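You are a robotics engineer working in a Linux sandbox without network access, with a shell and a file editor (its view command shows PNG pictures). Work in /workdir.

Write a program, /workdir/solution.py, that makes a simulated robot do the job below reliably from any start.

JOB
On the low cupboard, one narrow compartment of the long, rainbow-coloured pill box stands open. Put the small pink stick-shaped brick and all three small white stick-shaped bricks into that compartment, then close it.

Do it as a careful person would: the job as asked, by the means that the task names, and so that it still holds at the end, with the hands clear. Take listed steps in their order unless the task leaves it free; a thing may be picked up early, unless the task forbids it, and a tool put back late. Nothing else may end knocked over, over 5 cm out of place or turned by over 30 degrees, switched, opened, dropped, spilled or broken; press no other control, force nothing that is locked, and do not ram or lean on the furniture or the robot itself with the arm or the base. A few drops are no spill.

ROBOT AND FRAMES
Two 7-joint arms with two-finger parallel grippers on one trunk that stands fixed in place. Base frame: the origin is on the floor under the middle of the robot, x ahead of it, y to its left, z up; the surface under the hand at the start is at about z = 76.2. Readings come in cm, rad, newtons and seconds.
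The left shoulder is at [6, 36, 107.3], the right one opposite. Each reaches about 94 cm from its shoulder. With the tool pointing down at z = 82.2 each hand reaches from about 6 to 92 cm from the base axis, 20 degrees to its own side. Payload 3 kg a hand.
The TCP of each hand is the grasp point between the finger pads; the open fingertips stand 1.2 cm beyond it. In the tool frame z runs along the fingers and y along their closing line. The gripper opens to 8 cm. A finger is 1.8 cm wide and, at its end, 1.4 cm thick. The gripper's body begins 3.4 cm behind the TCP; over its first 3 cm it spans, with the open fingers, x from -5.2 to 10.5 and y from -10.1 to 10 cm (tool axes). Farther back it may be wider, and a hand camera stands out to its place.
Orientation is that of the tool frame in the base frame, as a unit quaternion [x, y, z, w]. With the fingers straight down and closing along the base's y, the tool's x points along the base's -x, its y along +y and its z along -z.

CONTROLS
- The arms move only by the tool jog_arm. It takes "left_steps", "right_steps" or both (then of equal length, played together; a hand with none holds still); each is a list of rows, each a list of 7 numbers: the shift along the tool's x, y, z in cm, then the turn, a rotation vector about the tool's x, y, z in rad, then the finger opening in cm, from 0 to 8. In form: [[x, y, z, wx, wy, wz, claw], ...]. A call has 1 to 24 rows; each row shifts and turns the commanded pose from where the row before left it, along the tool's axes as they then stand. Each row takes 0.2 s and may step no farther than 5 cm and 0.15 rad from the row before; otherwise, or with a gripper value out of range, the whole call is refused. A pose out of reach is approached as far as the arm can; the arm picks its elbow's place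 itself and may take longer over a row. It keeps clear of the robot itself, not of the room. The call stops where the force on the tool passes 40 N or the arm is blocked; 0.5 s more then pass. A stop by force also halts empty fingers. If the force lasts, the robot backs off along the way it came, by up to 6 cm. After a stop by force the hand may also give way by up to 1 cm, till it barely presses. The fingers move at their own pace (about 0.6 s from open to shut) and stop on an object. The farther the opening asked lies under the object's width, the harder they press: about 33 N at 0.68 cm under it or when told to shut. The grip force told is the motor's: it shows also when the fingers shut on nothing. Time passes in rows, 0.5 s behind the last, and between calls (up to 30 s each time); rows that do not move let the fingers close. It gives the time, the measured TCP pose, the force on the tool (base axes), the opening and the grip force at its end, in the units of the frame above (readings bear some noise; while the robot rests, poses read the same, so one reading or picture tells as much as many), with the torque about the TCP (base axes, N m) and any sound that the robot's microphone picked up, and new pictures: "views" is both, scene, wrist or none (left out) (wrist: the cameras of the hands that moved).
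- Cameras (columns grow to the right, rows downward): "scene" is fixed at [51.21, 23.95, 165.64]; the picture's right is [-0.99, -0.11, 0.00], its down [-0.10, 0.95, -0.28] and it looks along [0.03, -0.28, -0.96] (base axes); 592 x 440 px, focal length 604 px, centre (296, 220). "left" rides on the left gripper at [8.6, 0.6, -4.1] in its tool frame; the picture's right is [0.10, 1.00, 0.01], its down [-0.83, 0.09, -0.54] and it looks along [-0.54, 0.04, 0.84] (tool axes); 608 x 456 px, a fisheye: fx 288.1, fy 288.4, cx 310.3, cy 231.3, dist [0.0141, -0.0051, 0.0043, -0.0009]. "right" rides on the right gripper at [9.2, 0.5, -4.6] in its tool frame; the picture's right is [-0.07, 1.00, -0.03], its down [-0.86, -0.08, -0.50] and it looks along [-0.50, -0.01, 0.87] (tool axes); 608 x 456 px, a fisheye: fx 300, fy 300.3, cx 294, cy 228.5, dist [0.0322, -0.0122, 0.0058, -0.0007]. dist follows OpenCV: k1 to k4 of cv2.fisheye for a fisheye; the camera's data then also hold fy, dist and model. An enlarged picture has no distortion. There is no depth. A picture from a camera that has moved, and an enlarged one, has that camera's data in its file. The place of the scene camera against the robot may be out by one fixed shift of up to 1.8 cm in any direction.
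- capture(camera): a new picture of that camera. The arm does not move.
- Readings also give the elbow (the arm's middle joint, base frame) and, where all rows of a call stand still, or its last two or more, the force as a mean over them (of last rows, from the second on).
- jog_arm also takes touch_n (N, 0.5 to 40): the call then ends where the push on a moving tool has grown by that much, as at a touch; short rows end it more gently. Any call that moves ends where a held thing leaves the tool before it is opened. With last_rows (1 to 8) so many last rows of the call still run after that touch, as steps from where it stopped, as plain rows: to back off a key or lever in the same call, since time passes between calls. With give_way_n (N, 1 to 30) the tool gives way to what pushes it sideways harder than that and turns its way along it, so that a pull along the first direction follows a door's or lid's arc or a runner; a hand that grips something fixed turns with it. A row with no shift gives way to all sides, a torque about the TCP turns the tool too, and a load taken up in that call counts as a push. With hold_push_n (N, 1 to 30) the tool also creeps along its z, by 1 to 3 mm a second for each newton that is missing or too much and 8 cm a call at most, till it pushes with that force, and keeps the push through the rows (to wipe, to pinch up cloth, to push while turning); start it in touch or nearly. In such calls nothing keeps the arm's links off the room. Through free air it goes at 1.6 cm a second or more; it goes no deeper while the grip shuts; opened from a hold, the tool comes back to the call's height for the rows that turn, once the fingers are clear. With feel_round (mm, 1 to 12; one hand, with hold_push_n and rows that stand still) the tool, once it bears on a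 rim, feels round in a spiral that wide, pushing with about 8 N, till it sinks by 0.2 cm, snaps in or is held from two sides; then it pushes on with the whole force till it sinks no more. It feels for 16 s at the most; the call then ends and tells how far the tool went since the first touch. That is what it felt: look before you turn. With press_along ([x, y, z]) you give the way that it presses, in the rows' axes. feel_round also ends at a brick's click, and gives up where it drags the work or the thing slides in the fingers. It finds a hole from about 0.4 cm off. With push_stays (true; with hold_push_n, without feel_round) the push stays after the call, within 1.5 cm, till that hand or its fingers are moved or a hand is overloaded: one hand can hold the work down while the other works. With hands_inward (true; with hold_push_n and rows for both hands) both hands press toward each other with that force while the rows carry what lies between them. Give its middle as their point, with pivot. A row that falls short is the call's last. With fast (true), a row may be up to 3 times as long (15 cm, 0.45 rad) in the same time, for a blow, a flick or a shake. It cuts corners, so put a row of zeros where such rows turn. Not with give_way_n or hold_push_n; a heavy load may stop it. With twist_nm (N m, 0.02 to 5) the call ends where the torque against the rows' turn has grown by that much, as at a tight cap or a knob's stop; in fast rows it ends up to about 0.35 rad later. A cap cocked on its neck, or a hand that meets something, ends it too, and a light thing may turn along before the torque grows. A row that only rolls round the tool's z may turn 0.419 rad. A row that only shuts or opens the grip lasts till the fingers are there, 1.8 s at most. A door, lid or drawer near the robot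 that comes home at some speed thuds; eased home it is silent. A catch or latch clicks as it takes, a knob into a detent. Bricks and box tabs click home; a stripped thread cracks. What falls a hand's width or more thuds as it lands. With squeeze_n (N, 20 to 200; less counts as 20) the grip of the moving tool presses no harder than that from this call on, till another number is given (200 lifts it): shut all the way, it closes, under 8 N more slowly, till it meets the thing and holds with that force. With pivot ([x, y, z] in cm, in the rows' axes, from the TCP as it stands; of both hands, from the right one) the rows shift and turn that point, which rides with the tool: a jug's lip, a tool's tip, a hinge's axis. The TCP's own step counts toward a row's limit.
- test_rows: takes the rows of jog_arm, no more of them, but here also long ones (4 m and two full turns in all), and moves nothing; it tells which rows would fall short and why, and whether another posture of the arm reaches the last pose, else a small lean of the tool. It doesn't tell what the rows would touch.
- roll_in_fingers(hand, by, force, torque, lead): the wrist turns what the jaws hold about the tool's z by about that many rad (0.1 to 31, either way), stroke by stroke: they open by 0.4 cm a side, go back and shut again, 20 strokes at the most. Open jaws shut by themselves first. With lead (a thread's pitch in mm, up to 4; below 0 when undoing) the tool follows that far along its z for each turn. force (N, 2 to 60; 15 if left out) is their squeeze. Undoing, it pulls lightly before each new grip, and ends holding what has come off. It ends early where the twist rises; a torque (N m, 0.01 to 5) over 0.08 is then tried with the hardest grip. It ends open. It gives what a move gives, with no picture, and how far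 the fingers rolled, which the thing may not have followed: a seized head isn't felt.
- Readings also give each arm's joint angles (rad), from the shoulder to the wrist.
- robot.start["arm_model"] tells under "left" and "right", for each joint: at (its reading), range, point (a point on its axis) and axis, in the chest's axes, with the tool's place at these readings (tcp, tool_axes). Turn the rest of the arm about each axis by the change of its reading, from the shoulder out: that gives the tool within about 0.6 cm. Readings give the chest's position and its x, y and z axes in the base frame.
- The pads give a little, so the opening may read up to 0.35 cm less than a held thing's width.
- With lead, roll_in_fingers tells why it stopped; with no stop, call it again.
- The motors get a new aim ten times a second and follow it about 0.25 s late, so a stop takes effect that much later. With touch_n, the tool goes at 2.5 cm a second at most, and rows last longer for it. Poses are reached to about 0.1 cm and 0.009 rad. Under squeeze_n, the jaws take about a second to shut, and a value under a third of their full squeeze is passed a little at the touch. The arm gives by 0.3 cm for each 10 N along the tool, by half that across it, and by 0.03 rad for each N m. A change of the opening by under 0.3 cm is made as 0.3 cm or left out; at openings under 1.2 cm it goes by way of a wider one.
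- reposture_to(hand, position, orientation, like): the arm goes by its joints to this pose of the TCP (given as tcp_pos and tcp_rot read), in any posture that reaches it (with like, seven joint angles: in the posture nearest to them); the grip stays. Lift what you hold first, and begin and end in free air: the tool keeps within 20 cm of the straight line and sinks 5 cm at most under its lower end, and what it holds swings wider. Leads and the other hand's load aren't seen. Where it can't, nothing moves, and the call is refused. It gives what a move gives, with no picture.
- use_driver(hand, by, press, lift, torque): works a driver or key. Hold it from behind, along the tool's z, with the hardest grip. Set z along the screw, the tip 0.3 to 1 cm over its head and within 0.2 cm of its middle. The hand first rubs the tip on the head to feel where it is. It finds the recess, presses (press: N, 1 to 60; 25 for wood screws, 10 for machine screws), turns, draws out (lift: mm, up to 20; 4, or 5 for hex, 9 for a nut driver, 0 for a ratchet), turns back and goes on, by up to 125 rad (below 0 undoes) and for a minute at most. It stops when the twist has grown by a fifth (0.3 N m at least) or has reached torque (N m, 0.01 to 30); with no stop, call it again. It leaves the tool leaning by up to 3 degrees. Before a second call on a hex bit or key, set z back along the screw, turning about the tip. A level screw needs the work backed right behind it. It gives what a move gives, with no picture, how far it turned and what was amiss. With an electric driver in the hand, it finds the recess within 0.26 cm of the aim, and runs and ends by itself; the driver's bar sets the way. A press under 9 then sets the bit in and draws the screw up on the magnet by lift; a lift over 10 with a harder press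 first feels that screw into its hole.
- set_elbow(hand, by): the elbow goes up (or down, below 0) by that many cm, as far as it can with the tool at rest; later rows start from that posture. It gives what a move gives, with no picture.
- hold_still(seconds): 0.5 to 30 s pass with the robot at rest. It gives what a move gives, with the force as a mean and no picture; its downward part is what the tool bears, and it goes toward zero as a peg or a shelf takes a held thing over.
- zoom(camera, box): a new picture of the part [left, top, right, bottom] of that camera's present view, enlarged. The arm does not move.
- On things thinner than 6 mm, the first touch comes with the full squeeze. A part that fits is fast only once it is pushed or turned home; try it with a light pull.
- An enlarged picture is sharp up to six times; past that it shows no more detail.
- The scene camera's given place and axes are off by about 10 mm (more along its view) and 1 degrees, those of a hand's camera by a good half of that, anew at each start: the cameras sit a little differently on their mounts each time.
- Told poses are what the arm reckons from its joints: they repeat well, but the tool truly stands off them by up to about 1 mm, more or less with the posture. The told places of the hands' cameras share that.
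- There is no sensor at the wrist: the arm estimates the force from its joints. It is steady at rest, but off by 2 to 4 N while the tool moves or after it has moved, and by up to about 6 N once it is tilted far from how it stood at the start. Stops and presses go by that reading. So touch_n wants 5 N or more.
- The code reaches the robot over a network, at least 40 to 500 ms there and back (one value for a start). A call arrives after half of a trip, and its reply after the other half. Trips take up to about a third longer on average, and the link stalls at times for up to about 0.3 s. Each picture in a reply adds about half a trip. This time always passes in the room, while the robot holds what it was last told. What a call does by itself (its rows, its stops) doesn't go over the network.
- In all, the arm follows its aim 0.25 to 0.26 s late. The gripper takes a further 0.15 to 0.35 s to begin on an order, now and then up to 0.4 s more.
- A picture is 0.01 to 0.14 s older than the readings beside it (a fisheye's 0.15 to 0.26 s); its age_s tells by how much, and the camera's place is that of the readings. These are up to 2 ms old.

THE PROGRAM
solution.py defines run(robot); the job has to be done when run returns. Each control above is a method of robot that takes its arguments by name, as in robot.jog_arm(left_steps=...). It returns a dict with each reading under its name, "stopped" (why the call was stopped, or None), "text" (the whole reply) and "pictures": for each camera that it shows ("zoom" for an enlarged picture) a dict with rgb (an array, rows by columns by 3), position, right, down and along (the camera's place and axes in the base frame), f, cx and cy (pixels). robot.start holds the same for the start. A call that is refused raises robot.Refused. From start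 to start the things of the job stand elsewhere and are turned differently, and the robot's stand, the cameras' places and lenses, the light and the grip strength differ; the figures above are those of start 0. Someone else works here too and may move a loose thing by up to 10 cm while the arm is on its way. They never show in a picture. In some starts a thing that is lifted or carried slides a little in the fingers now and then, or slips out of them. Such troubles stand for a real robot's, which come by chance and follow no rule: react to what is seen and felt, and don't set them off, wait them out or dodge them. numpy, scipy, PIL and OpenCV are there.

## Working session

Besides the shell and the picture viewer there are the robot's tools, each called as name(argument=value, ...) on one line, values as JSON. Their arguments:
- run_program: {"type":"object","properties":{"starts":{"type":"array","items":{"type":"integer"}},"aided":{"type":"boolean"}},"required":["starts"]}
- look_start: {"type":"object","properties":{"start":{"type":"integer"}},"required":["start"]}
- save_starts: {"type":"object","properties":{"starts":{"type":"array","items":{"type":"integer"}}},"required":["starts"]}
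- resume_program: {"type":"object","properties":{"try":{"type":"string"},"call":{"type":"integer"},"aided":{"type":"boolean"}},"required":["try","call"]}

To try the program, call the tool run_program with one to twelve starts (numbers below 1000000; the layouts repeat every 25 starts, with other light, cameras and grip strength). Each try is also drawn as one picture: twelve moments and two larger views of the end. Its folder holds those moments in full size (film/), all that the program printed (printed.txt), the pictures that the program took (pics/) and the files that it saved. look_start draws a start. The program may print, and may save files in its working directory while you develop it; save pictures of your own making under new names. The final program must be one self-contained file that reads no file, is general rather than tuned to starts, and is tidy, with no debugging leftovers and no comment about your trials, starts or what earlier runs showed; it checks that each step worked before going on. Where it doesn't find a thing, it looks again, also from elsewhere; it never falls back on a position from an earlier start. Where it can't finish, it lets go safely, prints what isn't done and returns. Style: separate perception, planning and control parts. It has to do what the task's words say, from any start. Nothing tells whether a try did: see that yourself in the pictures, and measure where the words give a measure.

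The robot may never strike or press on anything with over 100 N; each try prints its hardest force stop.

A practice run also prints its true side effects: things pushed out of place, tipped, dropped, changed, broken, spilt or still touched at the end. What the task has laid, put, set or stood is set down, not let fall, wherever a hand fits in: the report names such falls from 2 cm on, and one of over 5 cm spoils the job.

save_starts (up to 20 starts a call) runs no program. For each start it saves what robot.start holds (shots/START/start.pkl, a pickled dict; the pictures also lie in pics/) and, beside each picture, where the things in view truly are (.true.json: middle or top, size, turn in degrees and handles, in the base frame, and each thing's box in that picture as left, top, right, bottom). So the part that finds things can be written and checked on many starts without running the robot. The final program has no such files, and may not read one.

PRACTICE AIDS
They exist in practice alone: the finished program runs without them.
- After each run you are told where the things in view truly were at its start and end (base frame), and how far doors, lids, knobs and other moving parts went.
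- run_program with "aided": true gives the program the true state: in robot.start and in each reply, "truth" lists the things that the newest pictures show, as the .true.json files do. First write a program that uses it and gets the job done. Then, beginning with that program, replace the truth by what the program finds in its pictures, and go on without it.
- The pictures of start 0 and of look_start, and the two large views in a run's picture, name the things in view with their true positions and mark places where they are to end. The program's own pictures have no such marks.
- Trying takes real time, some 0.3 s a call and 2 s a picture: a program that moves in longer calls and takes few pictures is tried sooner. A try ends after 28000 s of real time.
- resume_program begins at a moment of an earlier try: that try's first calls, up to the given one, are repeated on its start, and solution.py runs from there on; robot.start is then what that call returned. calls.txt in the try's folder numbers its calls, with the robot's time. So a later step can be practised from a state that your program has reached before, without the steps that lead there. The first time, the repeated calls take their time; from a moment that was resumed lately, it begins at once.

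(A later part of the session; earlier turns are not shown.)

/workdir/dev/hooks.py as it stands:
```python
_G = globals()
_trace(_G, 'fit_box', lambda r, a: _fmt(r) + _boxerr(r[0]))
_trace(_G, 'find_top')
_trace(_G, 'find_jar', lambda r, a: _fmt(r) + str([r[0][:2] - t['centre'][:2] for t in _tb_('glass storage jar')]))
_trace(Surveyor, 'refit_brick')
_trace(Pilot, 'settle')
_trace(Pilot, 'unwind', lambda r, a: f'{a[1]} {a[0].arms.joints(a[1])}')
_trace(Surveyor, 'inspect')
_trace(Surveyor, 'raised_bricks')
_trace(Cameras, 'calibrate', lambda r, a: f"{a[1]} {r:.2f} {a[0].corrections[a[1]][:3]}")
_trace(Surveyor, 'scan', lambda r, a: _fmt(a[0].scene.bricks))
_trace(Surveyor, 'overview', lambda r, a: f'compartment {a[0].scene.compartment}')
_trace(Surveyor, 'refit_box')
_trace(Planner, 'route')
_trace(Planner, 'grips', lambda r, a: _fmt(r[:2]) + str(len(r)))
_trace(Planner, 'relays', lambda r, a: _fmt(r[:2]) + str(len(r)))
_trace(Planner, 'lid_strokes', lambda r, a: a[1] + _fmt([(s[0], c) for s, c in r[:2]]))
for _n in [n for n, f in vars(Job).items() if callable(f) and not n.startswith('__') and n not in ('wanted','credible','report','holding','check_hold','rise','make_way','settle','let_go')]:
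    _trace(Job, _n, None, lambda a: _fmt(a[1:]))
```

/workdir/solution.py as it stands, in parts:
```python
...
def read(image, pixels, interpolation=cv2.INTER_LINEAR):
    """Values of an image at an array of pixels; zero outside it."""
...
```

```bash
cd /workdir && cat src/00_head.py src/01_pose.py src/20_arm.py src/40_job.py src/90_run.py
```

```text
"""Puts the pink and the three white stick bricks into the pill box's open compartment and shuts it.

Perception calibrates each hand camera on its own finger pads and finds the cupboard top, the jar,
the pill box and the bricks. Planning picks grips and paths that keep the whole arm clear of the
wall, the jar and the open lid. Control carries them out and checks each step by sight and touch.

Lengths are in cm and angles in rad, in the base frame unless a name or comment says otherwise.
"""

import contextlib
import copy
import itertools
from dataclasses import dataclass, field, replace

import cv2
import numpy as np
from scipy.optimize import least_squares
from scipy.spatial.transform import Rotation

HANDS = ("left", "right")
CAMERAS = (*HANDS, "scene")
UP = np.array([0.0, 0.0, 1.0])
FISHEYE_LIMIT = 1.12            # widest angle from a hand camera's axis that shows anything

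# The job
WANTED = {"pink": 1, "white": 3}
NOMINAL_TOP = 76.2              # first guess at the height of the cupboard top; it is then measured
TOP_SIZE = (42.0, 90.0)         # depth and length of the cupboard top
BRICK_LENGTH, BRICK_WIDTH, BRICK_HEIGHT = 2.8, 0.7, 0.6
BRICK_BODY = 0.47               # its height without the studs
WALL_GAP = 0.5                  # between the top's rear edge and the wall
JAR_RADIUS, JAR_HEIGHT = 5.0, 18.0
CLUTTER_HEIGHT = 2.4            # of the trays, the scale and whatever else lies about

# The pill box in its own frame: origin on the cupboard under its middle, x from the red lid to
# the purple one, y toward the hinges.
LID_HUES = (2, 24, 52, 130, 203, 245, 295)
PITCH = 2.6
LID_HALF_WIDTH, TAB_FRONT, LID_BACK = 1.22, -2.4, 2.1
RIM_HEIGHT, LID_TOP = 2.2, 2.55
HINGE = np.array([0.0, 2.1, 2.38])
LID_LENGTH, LID_WIDE_OPEN = 4.55, np.radians(125)

# The hand in the tool frame
FINGERTIP, FINGER_HALF_WIDTH = 1.23, 0.875
HAND_CAMERA = np.array([8.8, 0.0, -4.4])
FULL_GAP, RELEASE_GAP, EMPTY_GAP = 8.0, 1.3, 0.25
SQUEEZE = 25                    # N


# ======================================================================================
# Geometry
# ======================================================================================

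def wrap(angle, period=2 * np.pi):
    return (angle + period / 2) % period - period / 2


def heading(yaw):
    return np.array([np.cos(yaw), np.sin(yaw), 0.0])


def rotation(vector):
    return Rotation.from_rotvec(vector).as_matrix()


def rotation_vector(matrix):
    return Rotation.from_matrix(matrix).as_rotvec()


def turned(yaw):
    cos, sin = np.cos(yaw), np.sin(yaw)
    return np.array([[cos, -sin, 0.0], [sin, cos, 0.0], [0.0, 0.0, 1.0]])


def at_height(xy, height):
    xy = np.asarray(xy, float)[..., :2]
    return np.concatenate([xy, np.broadcast_to(height, xy.shape[:-1])[..., None]], axis=-1)


def lattice(*ranges):
    """All combinations of the given values, one to a row."""
    return np.stack(np.meshgrid(*ranges, indexing="ij"), axis=-1).reshape(-1, len(ranges)).astype(float)


def tool_axes(yaw, lean):
    """The tool's axes, as columns, for one or many headings of its x and leans about its y."""
    cos, sin, flat, rise = np.cos(yaw), np.sin(yaw), np.cos(lean), np.sin(lean)
    axes = np.array([[cos * flat, sin, cos * rise], [sin * flat, -cos, sin * rise], [rise, 0 * rise, -flat]])
    return np.moveaxis(axes, (0, 1), (-2, -1))


@dataclass(frozen=True)
class Pose:
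    """A tool pose: the TCP, the heading of the tool's x, and a lean about the closing line.

    A positive lean raises the hand camera. The yaw is not wrapped, so it tells how far the wrist
    is wound.
    """
    position: np.ndarray
    yaw: float
    lean: float = 0.0

    @classmethod
    def of(cls, values):
        return cls(np.array(values[:3], float), float(values[3]), float(values[4]))

    @property
    def values(self):
        return np.array([*self.position, self.yaw, self.lean])

    @property
    def axes(self):
        return tool_axes(self.yaw, self.lean)

    def to_base(self, points):
        return self.position + np.asarray(points, float) @ self.axes.T

    def to_local(self, points):
        return (np.asarray(points, float) - self.position) @ self.axes

    def moved(self, shift):
        return replace(self, position=self.position + shift)


# ======================================================================================
# Planning: the arm's shape and motion
# ======================================================================================

def balls(xs, ys, zs, radius):
    return lattice(xs, ys, zs, [radius])


HAND_BALLS = np.concatenate([
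    balls([-0.6, 0.6], np.linspace(-9.0, 9.0, 13), [-4.6], 1.3),     # gripper body, lower edge
    balls([0], np.linspace(-7.6, 7.6, 7), [-7.8], 3.0),              # gripper body
    balls([-3.7], [-0.9, 0.9], [-5.3, -8.0], 1.9),                   # housing on its back
    balls([9.1], [-0.7, 0.7], [-6.2], 2.1),                          # camera
    balls([6.0], [0], [-8.0], 1.6),                                  # camera bracket
    balls([0], [-6.5, 6.5], [-12.0], 3.2),                           # handle and cable
    balls([0], [0], [-12.5, -16.0, -20.0, -24.5], 4.9)])             # last two links


def finger_balls(gap):
    half = gap / 2
    return np.concatenate([balls([-0.25, 0.25], [-half - 0.72, half + 0.72], [0.5], 0.78),
                           balls([0], [-half - 1.2, half + 1.2], [-0.9], 1.0),
                           balls([0], [-half - 1.8, half + 1.8], [-2.4], 1.1)])


def finger_corners(gap):
    """Points on the outline of both fingers, for where they come too close to things for balls."""
    finger = np.concatenate([lattice([-0.88, 0, 0.88], [0, 0.7, 1.45], [FINGERTIP, 0.3, -0.6]),
                             lattice([-1, 1], [0.6, 2.1], [-1.5]), lattice([-1.1, 1.1], [0.6, 2.7], [-2.5])])
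    return np.concatenate([(finger + [0, gap / 2, 0]) * [1, side, 1] for side in (-1, 1)])


def turns_about(axis, angles):
    skew = np.cross(np.eye(3), axis)
    angles = angles[:, None, None]
    return np.eye(3) + np.sin(angles) * skew + (1 - np.cos(angles)) * skew @ skew


class ArmModel:
    """Kinematics of one arm, for many postures at once."""

    LIMIT_MARGIN, LEAST_BEND = 0.14, 0.57

    def __init__(self, model, chest, chest_axes):
        chest_axes = np.array(chest_axes)
        self.rest, self.limits = np.array(model["at"]), np.array(model["range"])
        self.points = chest + np.array(model["point"]) @ chest_axes
        self.axes = np.array(model["axis"]) @ chest_axes
        self.axes /= np.linalg.norm(self.axes, axis=1, keepdims=True)
        self.tcp = chest + np.array(model["tcp"]) @ chest_axes
        self.tool_axes = (np.array(model["tool_axes"]) @ chest_axes).T

    def forward(self, joints):
        """The TCP, the tool's axes, and a point on and the direction of each joint's axis."""
        turn, shift = np.tile(np.eye(3), (len(joints), 1, 1)), np.zeros((len(joints), 3))
        points, axes = [], []
        for point, axis, angles in zip(self.points, self.axes, (joints - self.rest).T):
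            points.append(turn @ point + shift)
            axes.append(turn @ axis)
            turn = turn @ turns_about(axis, angles)
            shift = points[-1] - turn @ point
        return turn @ self.tcp + shift, turn @ self.tool_axes, np.stack(points, 1), np.stack(axes, 1)

    def follow(self, joints, paths):
        """The postures that the least joint motion gives along paths of (x, y, z, yaw, lean).

        Also gives the joint angle to spare at each pose; it is negative where the pose is out of reach.
        """
        joints = np.tile(joints, (len(paths), 1))
        postures, spares = [], []
        for poses in np.moveaxis(paths, 1, 0):
            wanted = tool_axes(poses[:, 3], poses[:, 4])
            for _ in range(3):
                tcp, tool, points, axes = self.forward(joints)
                twist = np.cross(tool, wanted, axis=1).sum(axis=2) / 2
                error = np.concatenate([(poses[:, :3] - tcp) / 100, twist], axis=1)
                jacobian = np.concatenate([np.cross(axes, tcp[:, None] - points) / 100, axes], axis=2)
                damped = jacobian.transpose(0, 2, 1) @ jacobian + 1e-4 * np.eye(6)
                step = (jacobian @ np.linalg.solve(damped, error[..., None]))[..., 0]
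                joints = joints + step / np.maximum(np.abs(step).max(axis=1, keepdims=True) / 0.5, 1)
            spare = np.minimum(joints - self.limits[:, 0], self.limits[:, 1] - joints) - self.LIMIT_MARGIN
            from_singular = 6 * np.sqrt(np.linalg.eigvalsh(damped)[:, 0]) - 0.12
            spare = np.min([spare.min(axis=1), joints[:, 3] - self.LEAST_BEND, from_singular], axis=0)
            postures.append(joints)
            spares.append(np.where(np.abs(error).max(axis=1) < 0.003, spare, -9.0))
        return np.stack(postures, 1), np.stack(spares, 1)

    def shape(self, joints, gap):
        """Centres and radii of balls that cover the fingers, the hand, the wrist and the forearm."""
        tcp, tool, points, axes = self.forward(joints)
        on_tool = np.concatenate([finger_balls(gap), HAND_BALLS])
        elbow, wrist, flange = points[:, 3], points[:, 4], points[:, 6]
        back = axes[:, 4] * np.sign(np.sum(axes[:, 4] * (elbow - wrist), axis=1, keepdims=True))
        aside = -axes[:, 5] * np.sign(self.axes[5, 1] * self.points[0, 1])    # the forearm bulges inward
        on_arm = [((wrist + flange) / 2, 5.0), (wrist, 5.3), (wrist + 4 * aside, 5.3),
                  (wrist + 8.3 * aside, 5.3), (wrist + 8 * aside + 6 * back, 4.5),
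                  (wrist + 6 * aside + 12 * back, 4.5), (wrist + 3 * aside + 18 * back, 5.5),
                  (wrist + 24 * back, 6.2), (wrist + 31 * back, 6.2), (elbow, 9.0)]
        centres = np.concatenate([tcp[:, None] + on_tool[:, :3] @ tool.transpose(0, 2, 1),
                                  np.stack([centre for centre, _ in on_arm], 1)], axis=1)
        return centres, np.concatenate([on_tool[:, 3], [radius for _, radius in on_arm]])


# ======================================================================================
# Control: getting about
# ======================================================================================

class Pilot:
    """Takes the hands about the scene on planned paths, one at a time."""

    def __init__(self, arms, surveyor):
        self.arms, self.surveyor = arms, surveyor

    @property
    def planner(self):
        return Planner(self.arms, self.surveyor.scene)

    def try_to_go(self, hand, goal, claw, carrying=False):
        """Takes a hand to a pose with this opening, if a clear path leads there. Tells whether one did."""
        way = self.planner.route(hand, goal, self.arms.gap(hand) if carrying else claw, carrying)
        if way:
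            self.arms.set_claw(hand, claw)
            self.arms.move(hand, way, pace=0.5 if carrying else 0.7)
        return bool(way)

    def go(self, hand, goals, carrying=False):
        """Takes a hand to the first of some poses that a clear path leads to. Gives its index."""
        no_path = []
        for index, goal in enumerate(goals):
            if len(no_path) < 12 and all(path_length(goal.values - values) > 5 for values in no_path):
                if self.try_to_go(hand, goal, self.arms.claw[hand], carrying):
                    return index
                no_path.append(goal.values)
        raise Setback(f"there is no clear path for the {hand} hand")

    def make_way(self, hand):
        """Parks every hand but this one."""
        for other in HANDS:
            if other != hand and self.arms.busy in (None, other):
                self.go(other, self.planner.parking(other))
                self.unwind(other)
        self.arms.busy = hand

    def unwind(self, hand):
        """If an arm's posture has wandered, lifts its hand into free air and brings the posture back."""
        if np.abs(self.planner.wandering(hand)).max() > 0.3:
            aim = self.arms.aim[hand]
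            lift = self.surveyor.scene.height + Planner.OVER_LID + 1 - aim.position[2]
            if lift <= 0 or self.try_to_go(hand, aim.moved(UP * lift), self.arms.claw[hand]):
                for _ in range(6):
                    posture = self.planner.easier_posture(hand)
                    if posture is None:
                        break
                    self.arms.reposture(hand, posture)

    def rise(self, hand):
        """Lifts the fingertips straight up to the height at which they travel."""
        aim = self.arms.aim[hand]
        lift = self.surveyor.scene.height + Planner.HOVER + tip_depth(aim.lean) - aim.position[2]
        if lift > 0.2:
            self.arms.shift(hand, UP * lift)

    def settle(self, hand, pose, doubt):
        """Lowers the fingers onto what should be under a pose. Tells how much higher they touch."""
        self.arms.move(hand, [replace(pose, position=at_height(pose.position, self.arms.aim[hand].position[2])),
                              pose.moved(UP * doubt)], pace=0.2, touch_n=12)
        height = self.arms.touch_down(hand, doubt + max(doubt, 1.0))
        if height is None:
            raise Setback("the fingers found nothing under them")
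        return height + tip_depth(pose.lean) - pose.position[2]


# ======================================================================================
# Control: the job
# ======================================================================================

class Job:
    """Carries the job out step by step; after a setback it looks again and goes on."""

    MOST_ROUNDS = 12
    SLOTS = (-0.55, 0.55)   # places across the compartment; the bricks go in two layers

    def __init__(self, robot):
        self.mishaps = (Setback, robot.Refused)
        self.arms = Arms(robot)
        self.cameras = Cameras(robot, self.arms)
        self.surveyor = Surveyor(self.cameras)
        self.pilot = Pilot(self.arms, self.surveyor)
        self.grip = None    # on the brick that is held
        self.stowed = []    # colours of the bricks in the compartment
        self.slipped = []   # bricks, each at the place where it left the fingers
        self.tried = []     # poses of the grips that were begun and have not taken a brick
        self.shut = False

    @property
    def scene(self):
        return self.surveyor.scene

    @property
    def planner(self):
        return self.pilot.planner

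    def wanted(self, beside=()):
        """The colours of the bricks that are neither in the compartment nor among the given ones."""
        known = self.stowed + [brick.colour for brick in beside]
        return [colour for colour, count in WANTED.items() for _ in range(count - known.count(colour))]

    def carry_out(self):
        for _ in range(self.MOST_ROUNDS):
            try:
                if not self.work():
                    break
            except self.mishaps as mishap:
                print(f"Looking again: {mishap}")
        self.withdraw()

    def work(self):
        """Looks at the scene and does what it calls for. Tells whether another look is needed."""
        if not self.scene:
            self.get_bearings()
        self.back_off()
        self.survey()
        if self.scene.bricks or not self.wanted() and not self.shut_lid():
            for _ in range(3 * len(self.scene.bricks)):
                if self.scene.bricks:
                    self.stow()
            return True
        return False

    def back_off(self):
        """Gets the fingers clear of the things and sets down what they hold."""
        if self.arms.busy:
            self.pilot.rise(self.arms.busy)
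        if self.holding():
            self.set_down()

    def withdraw(self):
        """Leaves both hands empty and away from the things."""
        with contextlib.suppress(*self.mishaps):
            self.back_off()
        with contextlib.suppress(*self.mishaps):
            if self.holding():
                self.let_go(self.grip.gap)
            if self.scene:
                self.pilot.make_way(None)

    def report(self):
        if self.shut:
            return "The four bricks are in the compartment and its lid is shut."
        left = [f"a {colour} brick is not in the compartment" for colour in self.wanted()]
        return "Not done: " + "; ".join([*left, "the lid is not shut."])

    # ---- Looking

    def get_bearings(self):
        """Calibrates the hand cameras and finds the cupboard, from farther back if need be."""
        poor = HANDS
        for look, step in ((self.cameras.outlook, 1), (self.cameras.wide, 1), (self.cameras.wide, -2)):
            poor = [hand for hand in poor if self.cameras.calibrate(hand) < 0.7]
            with contextlib.suppress(Setback):
                self.surveyor.overview({name: look(name) for name in CAMERAS})
            for hand in HANDS:
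                self.arms.shift(hand, step * np.array([-4, 0, 7]), pace=0.7)
            if self.scene and not poor:
                return
        if not self.scene:
            raise Setback("the pill box is not in sight")

    def survey(self):
        """Looks over the whole top, and more closely if a brick is wanted and none is in sight."""
        first = self.arms.busy or HANDS[int(self.scene.top.origin[1] < 0)]
        self.arms.busy = None
        for hand in (first, other_hand(first)):
            self.pilot.go(hand, self.planner.lookouts(hand))
            self.arms.set_claw(hand, FULL_GAP)
            self.pilot.unwind(hand)
        self.surveyor.overview({hand: self.cameras.wide(hand) for hand in HANDS})
        self.surveyor.scan(HANDS, every_camera=False)
        self.scene.bricks = self.credible(self.scene.bricks)
        if self.wanted() and not self.scene.bricks:
            self.search()

    def credible(self, bricks):
        """As many of the clearest bricks as are wanted, and any other that is beyond doubt."""
        kept = []
        for brick in bricks:
            if brick.colour in self.wanted(kept) or brick.score > 0.8:
                kept.append(brick)
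        return kept

    def search(self):
        """Looks down on one place after another till a wanted brick shows."""
        scene = self.scene
        by_box = scene.box.to_base(lattice([0], [-7, 0, 7], [0]))
        for place in [*(brick.frame.origin for brick in self.slipped[-1:]), *by_box, *self.surveyor.tiles()]:
            hand, poses = self.planner.viewpoints(place)
            if poses:
                self.pilot.make_way(hand)
                self.pilot.go(hand, poses)
                scene.bricks = self.credible(self.surveyor.inspect(hand, place))
                if scene.bricks:
                    return
        for brick in self.slipped:
            over_compartment = (np.abs(scene.opening.to_local(brick.frame.origin)[:2]) < [2.5, 3.5]).all()
            if over_compartment and brick.colour in self.wanted():
                print(f"A {brick.colour} brick that slipped over the compartment is nowhere outside it.")
                self.stowed.append(brick.colour)

    # ---- Bricks

    def stow(self):
        """Takes the handiest brick to the compartment, or to a free spot if it needs another grip."""
        self.take()
        hand, brick = self.grip.hand, self.grip.brick
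        if self.grip.direct:
            self.put_in()
            self.stowed.append(brick.colour)
        else:
            self.scene.bricks.append(replace(brick, frame=self.set_down()))
        self.pilot.unwind(hand)

    def hover(self, bricks):
        """Brings a hand over one of some bricks, in the best grip that it can get to."""
        no_path = []
        for grip in self.planner.grips(bricks, self.tried):
            if len(no_path) < 16 and all(other.hand != grip.hand or path_length(other.pose.values - grip.pose.values) > 4
                                         for other in no_path):
                self.pilot.make_way(grip.hand)
                self.tried.append(grip.pose)
                in_the_way = grip.pose.lean > 0.55      # the camera then looks down between the fingers
                if self.pilot.try_to_go(grip.hand, grip.pose.moved(UP * Planner.HOVER), max(grip.gap, 4 * in_the_way)):
                    return grip
                self.tried.pop()
                no_path.append(grip)
        raise Setback("no hand can get at a brick")

    def aim(self):
        """Hovers over a brick till a close-up shows it in place. Gives the grip and that close-up."""
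        bricks = self.scene.bricks
        for _ in range(4):
            grip = self.hover(bricks)
            brick = grip.brick
            view = self.cameras.close_up(grip.hand, brick.frame.origin + lattice([-3.5, 3.5], [-3.5, 3.5], [0]))
            seen = self.surveyor.refit_brick(view, brick)
            if not seen:
                self.surveyor.mirages.append(brick.frame)
                break
            self.scene.bricks.remove(brick)
            pose = carried(grip.pose, brick.frame, seen.frame)
            if self.planner.still_fits(grip, pose):
                return replace(grip, pose=pose, brick=seen), view
            self.tried.pop()
            bricks = [seen]
            self.scene.bricks.append(seen)
        raise Setback(f"a {brick.colour} brick is not where it was seen")

    def take(self):
        """Feels for the top beside a brick, grips the brick just above it and lifts it."""
        arms, surveyor = self.arms, self.surveyor
        grip, view = self.aim()
        hand, pose, brick = grip.hand, grip.pose, grip.brick
        on_top = self.scene.lies_on_top(brick.frame)
        arms.set_claw(hand, grip.gap)
        higher = self.pilot.settle(hand, pose, 0.9 if surveyor.height_felt else 1.7)
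        if surveyor.height_felt and higher > 0.2:
            raise Setback(f"a finger came down on something beside a {brick.colour} brick")
        if abs(higher) > 0.05:
            level = surveyor.refit_brick(view, replace(brick, frame=brick.frame.moved(UP * higher))) or brick
            pose = carried(pose, brick.frame, level.frame)
        arms.move(hand, [arms.aim[hand].moved(UP * 0.15), pose.moved(UP * (higher + 0.15))], pace=0.1)
        straight = arms.set_claw(hand, 0.0) < BRICK_WIDTH + 0.15
        if arms.gap(hand) < EMPTY_GAP:
            raise Setback(f"the fingers missed a {brick.colour} brick")
        self.grip = replace(grip, skew=0.0 if straight else grip.skew, direct=grip.direct and straight)
        self.tried.pop()
        if on_top:
            surveyor.correct_height(higher)
        self.pilot.rise(hand)

    def holding(self):
        """Whether the fingers are still on the brick; notes the place if it has just left them."""
        if self.grip and self.arms.gap(self.grip.hand) < EMPTY_GAP:
            place = Frame(at_height(self.arms.position(self.grip.hand), self.scene.height), 0.0)
            self.slipped.append(replace(self.grip.brick, frame=place))
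            self.grip = None
        return self.grip is not None

    def check_hold(self):
        if not self.holding():
            raise Setback("a brick has slipped out of the fingers")

    def let_go(self, gap):
        self.check_hold()
        hand, self.grip = self.grip.hand, None
        self.arms.set_claw(hand, gap)
        self.pilot.rise(hand)

    def set_down(self):
        """Sets the held brick down on a free spot. Gives its frame there."""
        grip = self.grip
        poses = self.planner.relays(grip)
        pose = poses[self.pilot.go(grip.hand, [pose.moved(UP * Planner.HOVER) for pose in poses], carrying=True)]
        self.pilot.settle(grip.hand, pose, 0.9)
        self.arms.shift(grip.hand, UP * 0.15)
        self.let_go(grip.gap)
        return Frame(at_height(pose.position, self.scene.height), pose.yaw + grip.skew)

    def put_in(self):
        """Carries the held brick to the compartment, lowers it as far as the fingers fit and lets go."""
        hand, lean, across = self.grip.hand, self.grip.pose.lean, self.SLOTS[len(self.stowed) % 2]
        for _ in range(4):
            box, drops = self.scene.box, self.planner.drops(hand, lean, across)
            drop = drops[self.pilot.go(hand, [self.planner.before_box(pose) for pose in drops], carrying=True)]
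            self.check_hold()
            if self.surveyor.refit_box(hand):
                break
        else:
            raise Setback("the pill box is never seen twice in the same place")
        if abs(self.pilot.settle(hand, carried(drop, box, self.scene.box), 0.6)) > 0.35:
            raise Setback("the brick does not go down into the compartment")
        self.arms.shift(hand, UP * 0.12)
        self.let_go(RELEASE_GAP)
        self.arms.move(hand, [self.planner.before_box(drop)], pace=0.3)

    # ---- The lid

    def shut_lid(self):
        """Swings the lid down with shut fingers, unless a brick lies on the box. Tells whether it did."""
        arms, scene = self.arms, self.scene
        options = [(cost, hand, stroke[0]) for hand in HANDS for stroke, cost in self.planner.lid_strokes(hand)]
        for _, hand, start in sorted(options, key=lambda option: option[0]):
            self.pilot.make_way(hand)
            if self.pilot.try_to_go(hand, self.planner.over_lid(start), 0.0):
                break
        else:
            raise Setback("no hand can get behind the lid")
        view = self.surveyor.refit_box(hand)
        if not view:
            raise Setback("the pill box has moved")
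        scene.bricks = self.credible(self.surveyor.raised_bricks(view, scene.box, 10))
        if not scene.bricks:
            stroke = self.planner.lid_stroke(start.yaw, start.lean)
            arms.move(hand, stroke[:1])
            arms.move(hand, stroke[1:2], pace=0.2, touch_n=8)
            arms.move(hand, stroke[2:], pace=0.2, touch_n=20)
            self.press_lid(hand)
        return self.shut

    def press_lid(self, hand):
        """Presses the lid home, and checks by touch and by sight that it lies flush."""
        arms, scene, aim = self.arms, self.scene, self.arms.aim[hand]
        arms.shift(hand, UP * 1.5)
        pose = pinch_pose(scene.opening.to_base([0, -1.2, LID_TOP]), aim.yaw, aim.lean)
        self.pilot.settle(hand, pose, 0.9)
        for force in (10, 20):
            arms.touch_down(hand, 1.2, force)
            higher = arms.position(hand)[2] - pose.position[2]
            if higher < 0.2:
                break
        arms.shift(hand, UP * 4)
        view = self.surveyor.close_box(hand, scene.box, 0.5)
        if higher > 0.3 or (lid_cover(view, scene.box, scene.compartment) or 0) < 0.5:
            raise Setback("the lid is not shut")
        self.shut = True


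def run(robot):
    job = Job(robot)
    job.carry_out()
    print(job.report())
```

```bash
cd /workdir && cat src/30_arms.py src/31_survey.py
```

```text
# ======================================================================================
# Control: arms and cameras
# ======================================================================================

class Setback(Exception):
    """A step did not work; the job looks again and goes on from what it then sees."""


class Arms:
    """Moves the hands through poses and keeps their latest readings."""

    ROW_SHIFT, ROW_TURN, MOST_ROWS = 4.0, 0.14, 24

    def __init__(self, robot):
        self.robot = robot
        self.readings = start = robot.start
        self.models = {hand: ArmModel(start["arm_model"][hand], np.array(start["chest position"]),
                                      start["chest axes"]) for hand in HANDS}
        self.aim = {hand: Pose(np.zeros(3), np.pi) for hand in HANDS}
        self.aim_axes, self.claw, self.busy = {}, {}, None
        for hand in HANDS:
            self._aim_at_reading(hand)
            self.claw[hand] = float(np.clip(self.gap(hand), 0, FULL_GAP))
        self.first_aim = dict(self.aim)

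    def joints(self, hand):
        return np.array(self.readings[f"{hand}_joint angles"])

    def gap(self, hand):
        return self.readings[f"{hand}_finger_gap"]

    def position(self, hand):
        return np.array(self.readings[f"{hand}_tcp_pos"], float)

    def axes(self, hand):
        return Rotation.from_quat(self.readings[f"{hand}_tcp_rot"]).as_matrix()

    def to_base(self, hand, points):
        return self.position(hand) + np.asarray(points, float) @ self.axes(hand).T

    def _aim_at_reading(self, hand):
        axes, yaw = self.axes(hand), self.aim[hand].yaw
        yaw += wrap(np.arctan2(axes[0, 1], -axes[1, 1]) - yaw)
        self.aim[hand], self.aim_axes[hand] = Pose(self.position(hand), yaw, np.arcsin(axes[2, 0])), axes

    def _play(self, hand, poses, **options):
        """Runs a row for each pose, in as many calls as that takes. Tells whether none was stopped."""
        for first in range(0, len(poses), self.MOST_ROWS):
            rows, position, axes = [], self.aim[hand].position, self.aim_axes[hand]
            for pose in poses[first:first + self.MOST_ROWS]:
                rows.append([*((pose.position - position) @ axes).tolist(),
                             *rotation_vector(axes.T @ pose.axes).tolist(), self.claw[hand]])
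                position, axes = pose.position, pose.axes
            self.readings = self.robot.jog_arm(**{f"{hand}_steps": rows}, **options)
            self.aim[hand], self.aim_axes[hand] = pose, axes
            stopped, (shift, turn) = self.readings["stopped"] or "", self._off(hand, pose)
            if turn > 0.02 or "measured" in stopped:
                self._aim_at_reading(hand)
            elif stopped or shift > 0.2:
                self.aim[hand] = replace(pose, position=self.position(hand))
            if stopped or shift > 1.5 or turn > 0.04:
                return False
        return True

    def _off(self, hand, pose):
        """How far a hand is shifted and turned from a pose."""
        return (np.linalg.norm(self.position(hand) - pose.position),
                np.linalg.norm(rotation_vector(pose.axes.T @ self.axes(hand))))

    def move(self, hand, waypoints, pace=0.5, **options):
        """Goes through the waypoints in straight lines; pace is the share of full speed."""
        poses, last = [], self.aim[hand].values
        for waypoint in waypoints:
            step = waypoint.values - last
            rows = max(np.linalg.norm(step[:3]) / self.ROW_SHIFT, np.linalg.norm(step[3:]) / self.ROW_TURN)
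            rows = int(np.ceil(rows / pace - 1e-6))
            poses += [Pose.of(last + step * (row + 1) / rows) for row in range(rows)]
            last = waypoint.values
        if not self._play(hand, poses or waypoints[-1:], **options):
            raise Setback(f"the {hand} hand stopped short: {self.readings['stopped'] or 'out of reach'}")
        if self._off(hand, waypoints[-1])[0] > 0.3:
            self._play(hand, waypoints[-1:], **options)

    def touch_down(self, hand, depth, force=6.0):
        """Sinks slowly till the fingers touch. Gives the height of their tips there, or None."""
        poses = [self.aim[hand].moved(-UP * sunk) for sunk in np.arange(0.06, depth, 0.06)]
        if self._play(hand, poses, touch_n=force):
            self.aim[hand], self.aim_axes[hand] = poses[-1], poses[-1].axes
            return None
        return self.position(hand)[2] - tip_depth(poses[0].lean)

    def shift(self, hand, by, pace=0.3):
        self.move(hand, [self.aim[hand].moved(by)], pace)

    def set_claw(self, hand, opening):
        if opening != self.claw[hand]:
            self.claw[hand] = float(opening)
            self._play(hand, [self.aim[hand]], squeeze_n=SQUEEZE)
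        return self.gap(hand)

    def reposture(self, hand, joints):
        """Takes up another posture with the tool where it is."""
        aim = self.aim[hand]
        with contextlib.suppress(self.robot.Refused):
            self.readings = self.robot.reposture_to(hand=hand, position=aim.position.tolist(), like=joints.tolist(),
                                                    orientation=Rotation.from_matrix(aim.axes).as_quat().tolist())
            self._aim_at_reading(hand)


class Cameras:
    """Takes pictures and gives them as views, with the hand cameras' true mounting."""

    def __init__(self, robot, arms):
        self.robot, self.arms = robot, arms
        self.first = {name: View(picture) for name, picture in robot.start["pictures"].items()}
        self.corrections = {hand: np.zeros(6) for hand in HANDS}
        self.mounts = {hand: ((self.first[hand].position - arms.position(hand)) @ arms.axes(hand),
                              self.first[hand].axes @ arms.axes(hand)) for hand in HANDS}

    def _mounted(self, name, view):
        """Corrects a hand camera's view and masks the fingers in it."""
        if name in HANDS:
            view, half = remounted(view, self.corrections[name]), self.arms.gap(name) / 2
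            pad = lattice([-1, 1], [half - 0.1, half + 1.6], [-0.7, 1.3])
            link = [*lattice([-1.1, 1.1], [half + 0.6, half + 1.7], [-0.5]),
                    *lattice([-1.2, 1.2], [half, half + 3], [-3.4])]
            for part, side in itertools.product((pad, link), (-1, 1)):
                view = view.without(self.arms.to_base(name, np.multiply(part, [1, side, 1])))
        return view

    def outlook(self, name):
        """The camera as it stands now, to tell what a picture would cover; its pixels are stale."""
        view = copy.copy(self.first[name])
        if name in HANDS:
            position, axes = self.mounts[name]
            view.position, view.axes = self.arms.to_base(name, position), axes @ self.arms.axes(name).T
        return self._mounted(name, view)

    def wide(self, name):
        return self._mounted(name, View(self.robot.capture(camera=name)["pictures"][name]))

    def close_up(self, name, points):
        """An enlarged picture that takes in the points as far as the camera sees them."""
        outlook = self.outlook(name)
        pixels = outlook.project(points)
        pixels = pixels[np.abs(pixels).max(axis=1) < 2000]
        if not len(pixels):
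            raise Setback(f"the {name} camera faces away from what it should look at")
        pixels = np.clip(pixels, 0, outlook.size)
        low, high = pixels.min(axis=0), pixels.max(axis=0)
        size = np.maximum(high - low, 70)
        low = np.clip((low + high - size) / 2, 0, outlook.size - size)
        reply = self.robot.zoom(camera=name, box=[int(value) for value in (*low, *(low + size))])
        return self._mounted(name, View(reply["pictures"]["zoom"]))

    def calibrate(self, hand):
        """Measures a hand camera's mounting on the wide open fingers. Tells how well they fit."""
        self.corrections[hand] = np.zeros(6)
        views = [self.close_up(hand, self.arms.to_base(hand, lattice([0], [2.6 * side, 6.4 * side], [-2.0, 2.8])))
                 for side in (-1, 1)]
        edges = [self.arms.to_base(hand, pad_edges(side, FULL_GAP)) for side in (-1, 1)]
        self.corrections[hand], quality = fit_mounting(views, edges)
        return quality


# ======================================================================================
# Control: keeping the scene up to date
# ======================================================================================

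class Surveyor:
    """Aims the cameras from where they stand and enters what perception finds into the scene."""

    TILE = 11.5             # half the side of the patch of the top that one close-up covers

    def __init__(self, cameras):
        self.cameras = cameras
        self.scene = None
        self.first_views = []
        self.height_felt = False
        self.mirages = []   # frames at which a closer look has found no brick

    def tiles(self):
        return self.scene.top.to_base(lattice([-10.5, 10.5], [-33.75, -11.25, 11.25, 33.75], [0]))

    def close_box(self, name, guess, margin):
        corners = lattice([-9.3 - margin, 9.3 + margin], [-2.5 - margin, 2.2 + margin], [LID_TOP])
        return self.cameras.close_up(name, guess.to_base(corners))

    def find_box(self, views, height):
        """The box and a close-up of it, from the camera that shows it best."""
        spotted = [(*spot_box(view, height), name) for name, view in views.items()]
        for guess, score, name in sorted(spotted, key=lambda found: 0.25 * (found[2] == "scene") - found[1]):
            if score > 0.3:
                view = self.close_box(name, guess, 2.5)
                box, quality = fit_box(view, spot_box(view, height)[0], self.height_felt)
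                if quality > 0.35:
                    return box, view
        raise Setback("the pill box is not in sight")

    def overview(self, views):
        """Finds the box, its open compartment, the cupboard top and the jar from wide views."""
        box, view = self.find_box(views, self.scene.height if self.scene else NOMINAL_TOP)
        covers = [lid_cover(view, box, index) for index in range(len(LID_HUES))]
        covers = [1.0 if cover is None else cover for cover in covers]
        compartment = self.scene.compartment if self.scene and min(covers) > 0.3 else int(np.argmin(covers))
        all_views = [*views.values(), *self.first_views]
        self.first_views = self.first_views or all_views
        top = find_top(all_views, box)
        jar, clearness = find_jar(views.values(), top)
        if clearness < 0.5:
            jar, clearness = find_jar(all_views, top)
        self.scene = Scene(top, box, compartment, jar if clearness > 0.3 else None)

    def scan(self, names, every_camera):
        """Finds the loose bricks and the clutter, tile by tile, with the camera nearest overhead."""
        scene = self.scene
        grid = Grid(scene.top.origin - 52, scene.top.origin + 52, 0.2)
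        bare, found = np.zeros(grid.xy.shape[:2], np.uint8), []
        outlooks = {name: self.cameras.outlook(name) for name in names}
        for centre in self.tiles():
            tile = Frame(centre, scene.top.yaw)
            corners = tile.to_base(lattice([-1, 1], [-1, 1], [0]) * (self.TILE + 2.5))
            able = [name for name in names if outlooks[name].sees(np.array([centre, *corners])).sum() > 1]
            able.sort(key=lambda name: np.linalg.norm(outlooks[name].position - centre))
            for name in able if every_camera else able[:1]:
                view = self.cameras.close_up(name, corners)
                wood = wood_around(view, centre, self.TILE, scene.edge_distance)
                bare |= bare_wood(view, grid, centre, wood)
                found += self._bricks(view, tile, self.TILE + 1, wood, True)
        scene.bricks = distinct(self._doubted(found))
        scene.grid, scene.room = grid, free_room(bare, grid, scene)

    def _bricks(self, view, tile, radius, wood, on_wood):
        view = view.without(self.scene.box_corners()) if on_wood else view
        return [fit_brick(view, brick, wood) for brick in spot_bricks(view, tile, radius, wood, on_wood)
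                if self.scene.edge_distance(brick.frame.origin) > -1]

    def _doubted(self, bricks):
        return [replace(brick, score=brick.score - 0.12 * sum(same_place(brick.frame, old) for old in self.mirages))
                for brick in bricks]

    def inspect(self, hand, centre):
        """The bricks that a near look finds around a place, on the wood or on top of other things."""
        scene, tile = self.scene, Frame(centre, self.scene.top.yaw)
        view = self.cameras.close_up(hand, tile.to_base(lattice([-1, 1], [-1, 1], [0]) * self.TILE))
        wood = wood_around(view, centre, self.TILE, scene.edge_distance)
        lying = distinct(self._doubted(self._bricks(view, tile, self.TILE, wood, True)))
        return lying or self.raised_bricks(view, tile, self.TILE)

    def raised_bricks(self, view, tile, radius):
        """The bricks that lie on the box or on the clutter; those in the compartment are left out."""
        scene, found = self.scene, []
        wood = wood_around(view, tile.origin, radius, scene.edge_distance)
        for brick in self._bricks(view, tile.moved(UP * LID_TOP), radius, wood, False):
            beside = (np.abs(scene.box.to_local(brick.frame.origin)[:2]) - [9.2, 2.0]).max()
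            if beside < 0:
                across = abs(scene.opening.to_local(brick.frame.origin)[0])
                like_print = abs(wrap(across, PITCH)) < 0.5 and abs(np.sin(brick.frame.yaw - scene.box.yaw)) < 0.3
                borne = across > LID_HALF_WIDTH + 0.2 and (brick.score > 0.75 or not like_print)
            else:
                borne = beside > 4 and scene.low_distance(at_height(brick.frame.origin, scene.height)[None])[0] < -1
            if borne:
                found.append(brick)
        return distinct(self._doubted(found), 0.5)

    def refit_brick(self, view, brick):
        """The brick as a close-up shows it, or None if it is no longer there."""
        wood = wood_around(view, brick.frame.origin, 5, self.scene.edge_distance)
        found = distinct(self._bricks(view, brick.frame, 2.5, wood, self.scene.lies_on_top(brick.frame)))
        return min((other for other in found if other.colour == brick.colour), default=None,
                   key=lambda other: np.linalg.norm(other.frame.origin - brick.frame.origin))

    def refit_box(self, hand):
        """Measures the box with a camera near it. Gives that close-up, or None if the box has moved."""
        old, ends = self.scene.box, [[-3, 0, 0], [3, 0, 0]]
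        view = self.close_box(hand, old, 0.5)
        self.scene.box, quality = fit_box(view, old, self.height_felt)
        if quality < 0.5:
            self.scene.box = old
            self.scene.box = self.find_box({name: self.cameras.wide(name) for name in CAMERAS}, self.scene.height)[0]
            return None
        return view if np.linalg.norm(self.scene.box.to_base(ends) - old.to_base(ends), axis=1).max() < 1.0 else None

    def correct_height(self, by):
        """Takes over the height of the cupboard top that the fingers have felt."""
        scene, shift = self.scene, UP * by
        scene.top, scene.box = scene.top.moved(shift), scene.box.moved(shift)
        scene.bricks = [replace(brick, frame=brick.frame.moved(shift)) for brick in scene.bricks]
        self.height_felt = True
```

```bash
cd /workdir && python dev/build.py final && awk 'length>120{print FILENAME": "FNR": "length}' solution.py; python -m pyflakes solution.py 2>&1 | head; grep -n "every_camera" solution.py; cat dev/build.py; for d in runs/015_start{151,307,411}; do echo $d; cat $d/printed.txt | head -20; done
```

```text
1804 lines
solution.py: 1659: 121
python3.13: No module named pyflakes
1359:    def scan(self, names, every_camera):
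1370:            for name in able if every_camera else able[:1]:
1611:        self.surveyor.scan(HANDS, every_camera=False)
import glob,sys
s=''.join(open(f).read() for f in sorted(glob.glob('/workdir/src/*.py')))
if 'final' not in sys.argv:
    s+=open('/workdir/dev/wrap.py').read().replace('exec(_HOOKS)',open('/workdir/dev/hooks.py').read())
open(sys.argv[sys.argv.index('-o')+1] if '-o' in sys.argv else '/workdir/solution.py','w').write(s)
compile(s,'solution.py','exec'); print(len(s.split('\n')),'lines')
runs/015_start151
Looking again: a pink brick is not where it was seen
Looking again: the left hand stopped short: stopped in row 10 (left hand): the held thing left the tool; the commanded pose is now the measured one
The four bricks are in the compartment and its lid is shut.
runs/015_start307
The four bricks are in the compartment and its lid is shut.
runs/015_start411
Looking again: the right hand stopped short: stopped in row 10 (right hand): the held thing left the tool; the commanded pose is now the measured one
The four bricks are in the compartment and its lid is shut.
```

```bash
cd /workdir && cp -r src tmp/src_015 && python - <<'EOF'
exec(open('dev/ed.py').read())
import inspect
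print(open('dev/ed.py').read())
EOF
python - <<'EOF'
import ast,re,collections
s=open('/workdir/solution.py').read()
t=ast.parse(s)
names=collections.Counter(re.findall(r'[A-Za-z_][A-Za-z_0-9]*',s))
for n in ast.walk(t):
    if isinstance(n,(ast.FunctionDef,ast.ClassDef)) and names[n.name]<2 and not n.name.startswith('__'): print('unused def',n.name,n.lineno)
    if isinstance(n,ast.Name) and isinstance(n.ctx,ast.Store) and names[n.id]<2: print('unused name',n.id,n.lineno)
    if isinstance(n,ast.Attribute) and isinstance(n.ctx,ast.Store) and names[n.attr]<2: print('unused attr',n.attr,n.lineno)
    if isinstance(n,ast.FunctionDef):
        used={m.id for m in ast.walk(n) if isinstance(m,ast.Name) and isinstance(m.ctx,ast.Load)}
        for a in n.args.args:
            if a.arg not in used and a.arg not in('self','cls'): print('unused arg',n.name,a.arg)
        for m in ast.walk(n):
            if isinstance(m,ast.Name) and isinstance(m.ctx,ast.Store) and m.id not in used and m.id!='_': print('unused local',n.name,m.id)
EOF
grep -n "scan(" dev/*.py | head
```

```text
def sub(p,*pairs):
    p='/workdir/src/'+p if not p.startswith('/') else p; s=open(p).read()
    for a,b in zip(pairs[::2],pairs[1::2]):
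        assert a in s,(p,a); s=s.replace(a,b)
    open(p,'w').write(s)
def between(p,a,b,new):
    p='/workdir/src/'+p; s=open(p).read(); i=s.index(a); j=s.index(b,i) if b else len(s)
    open(p,'w').write(s[:i]+new+s[j:])
```

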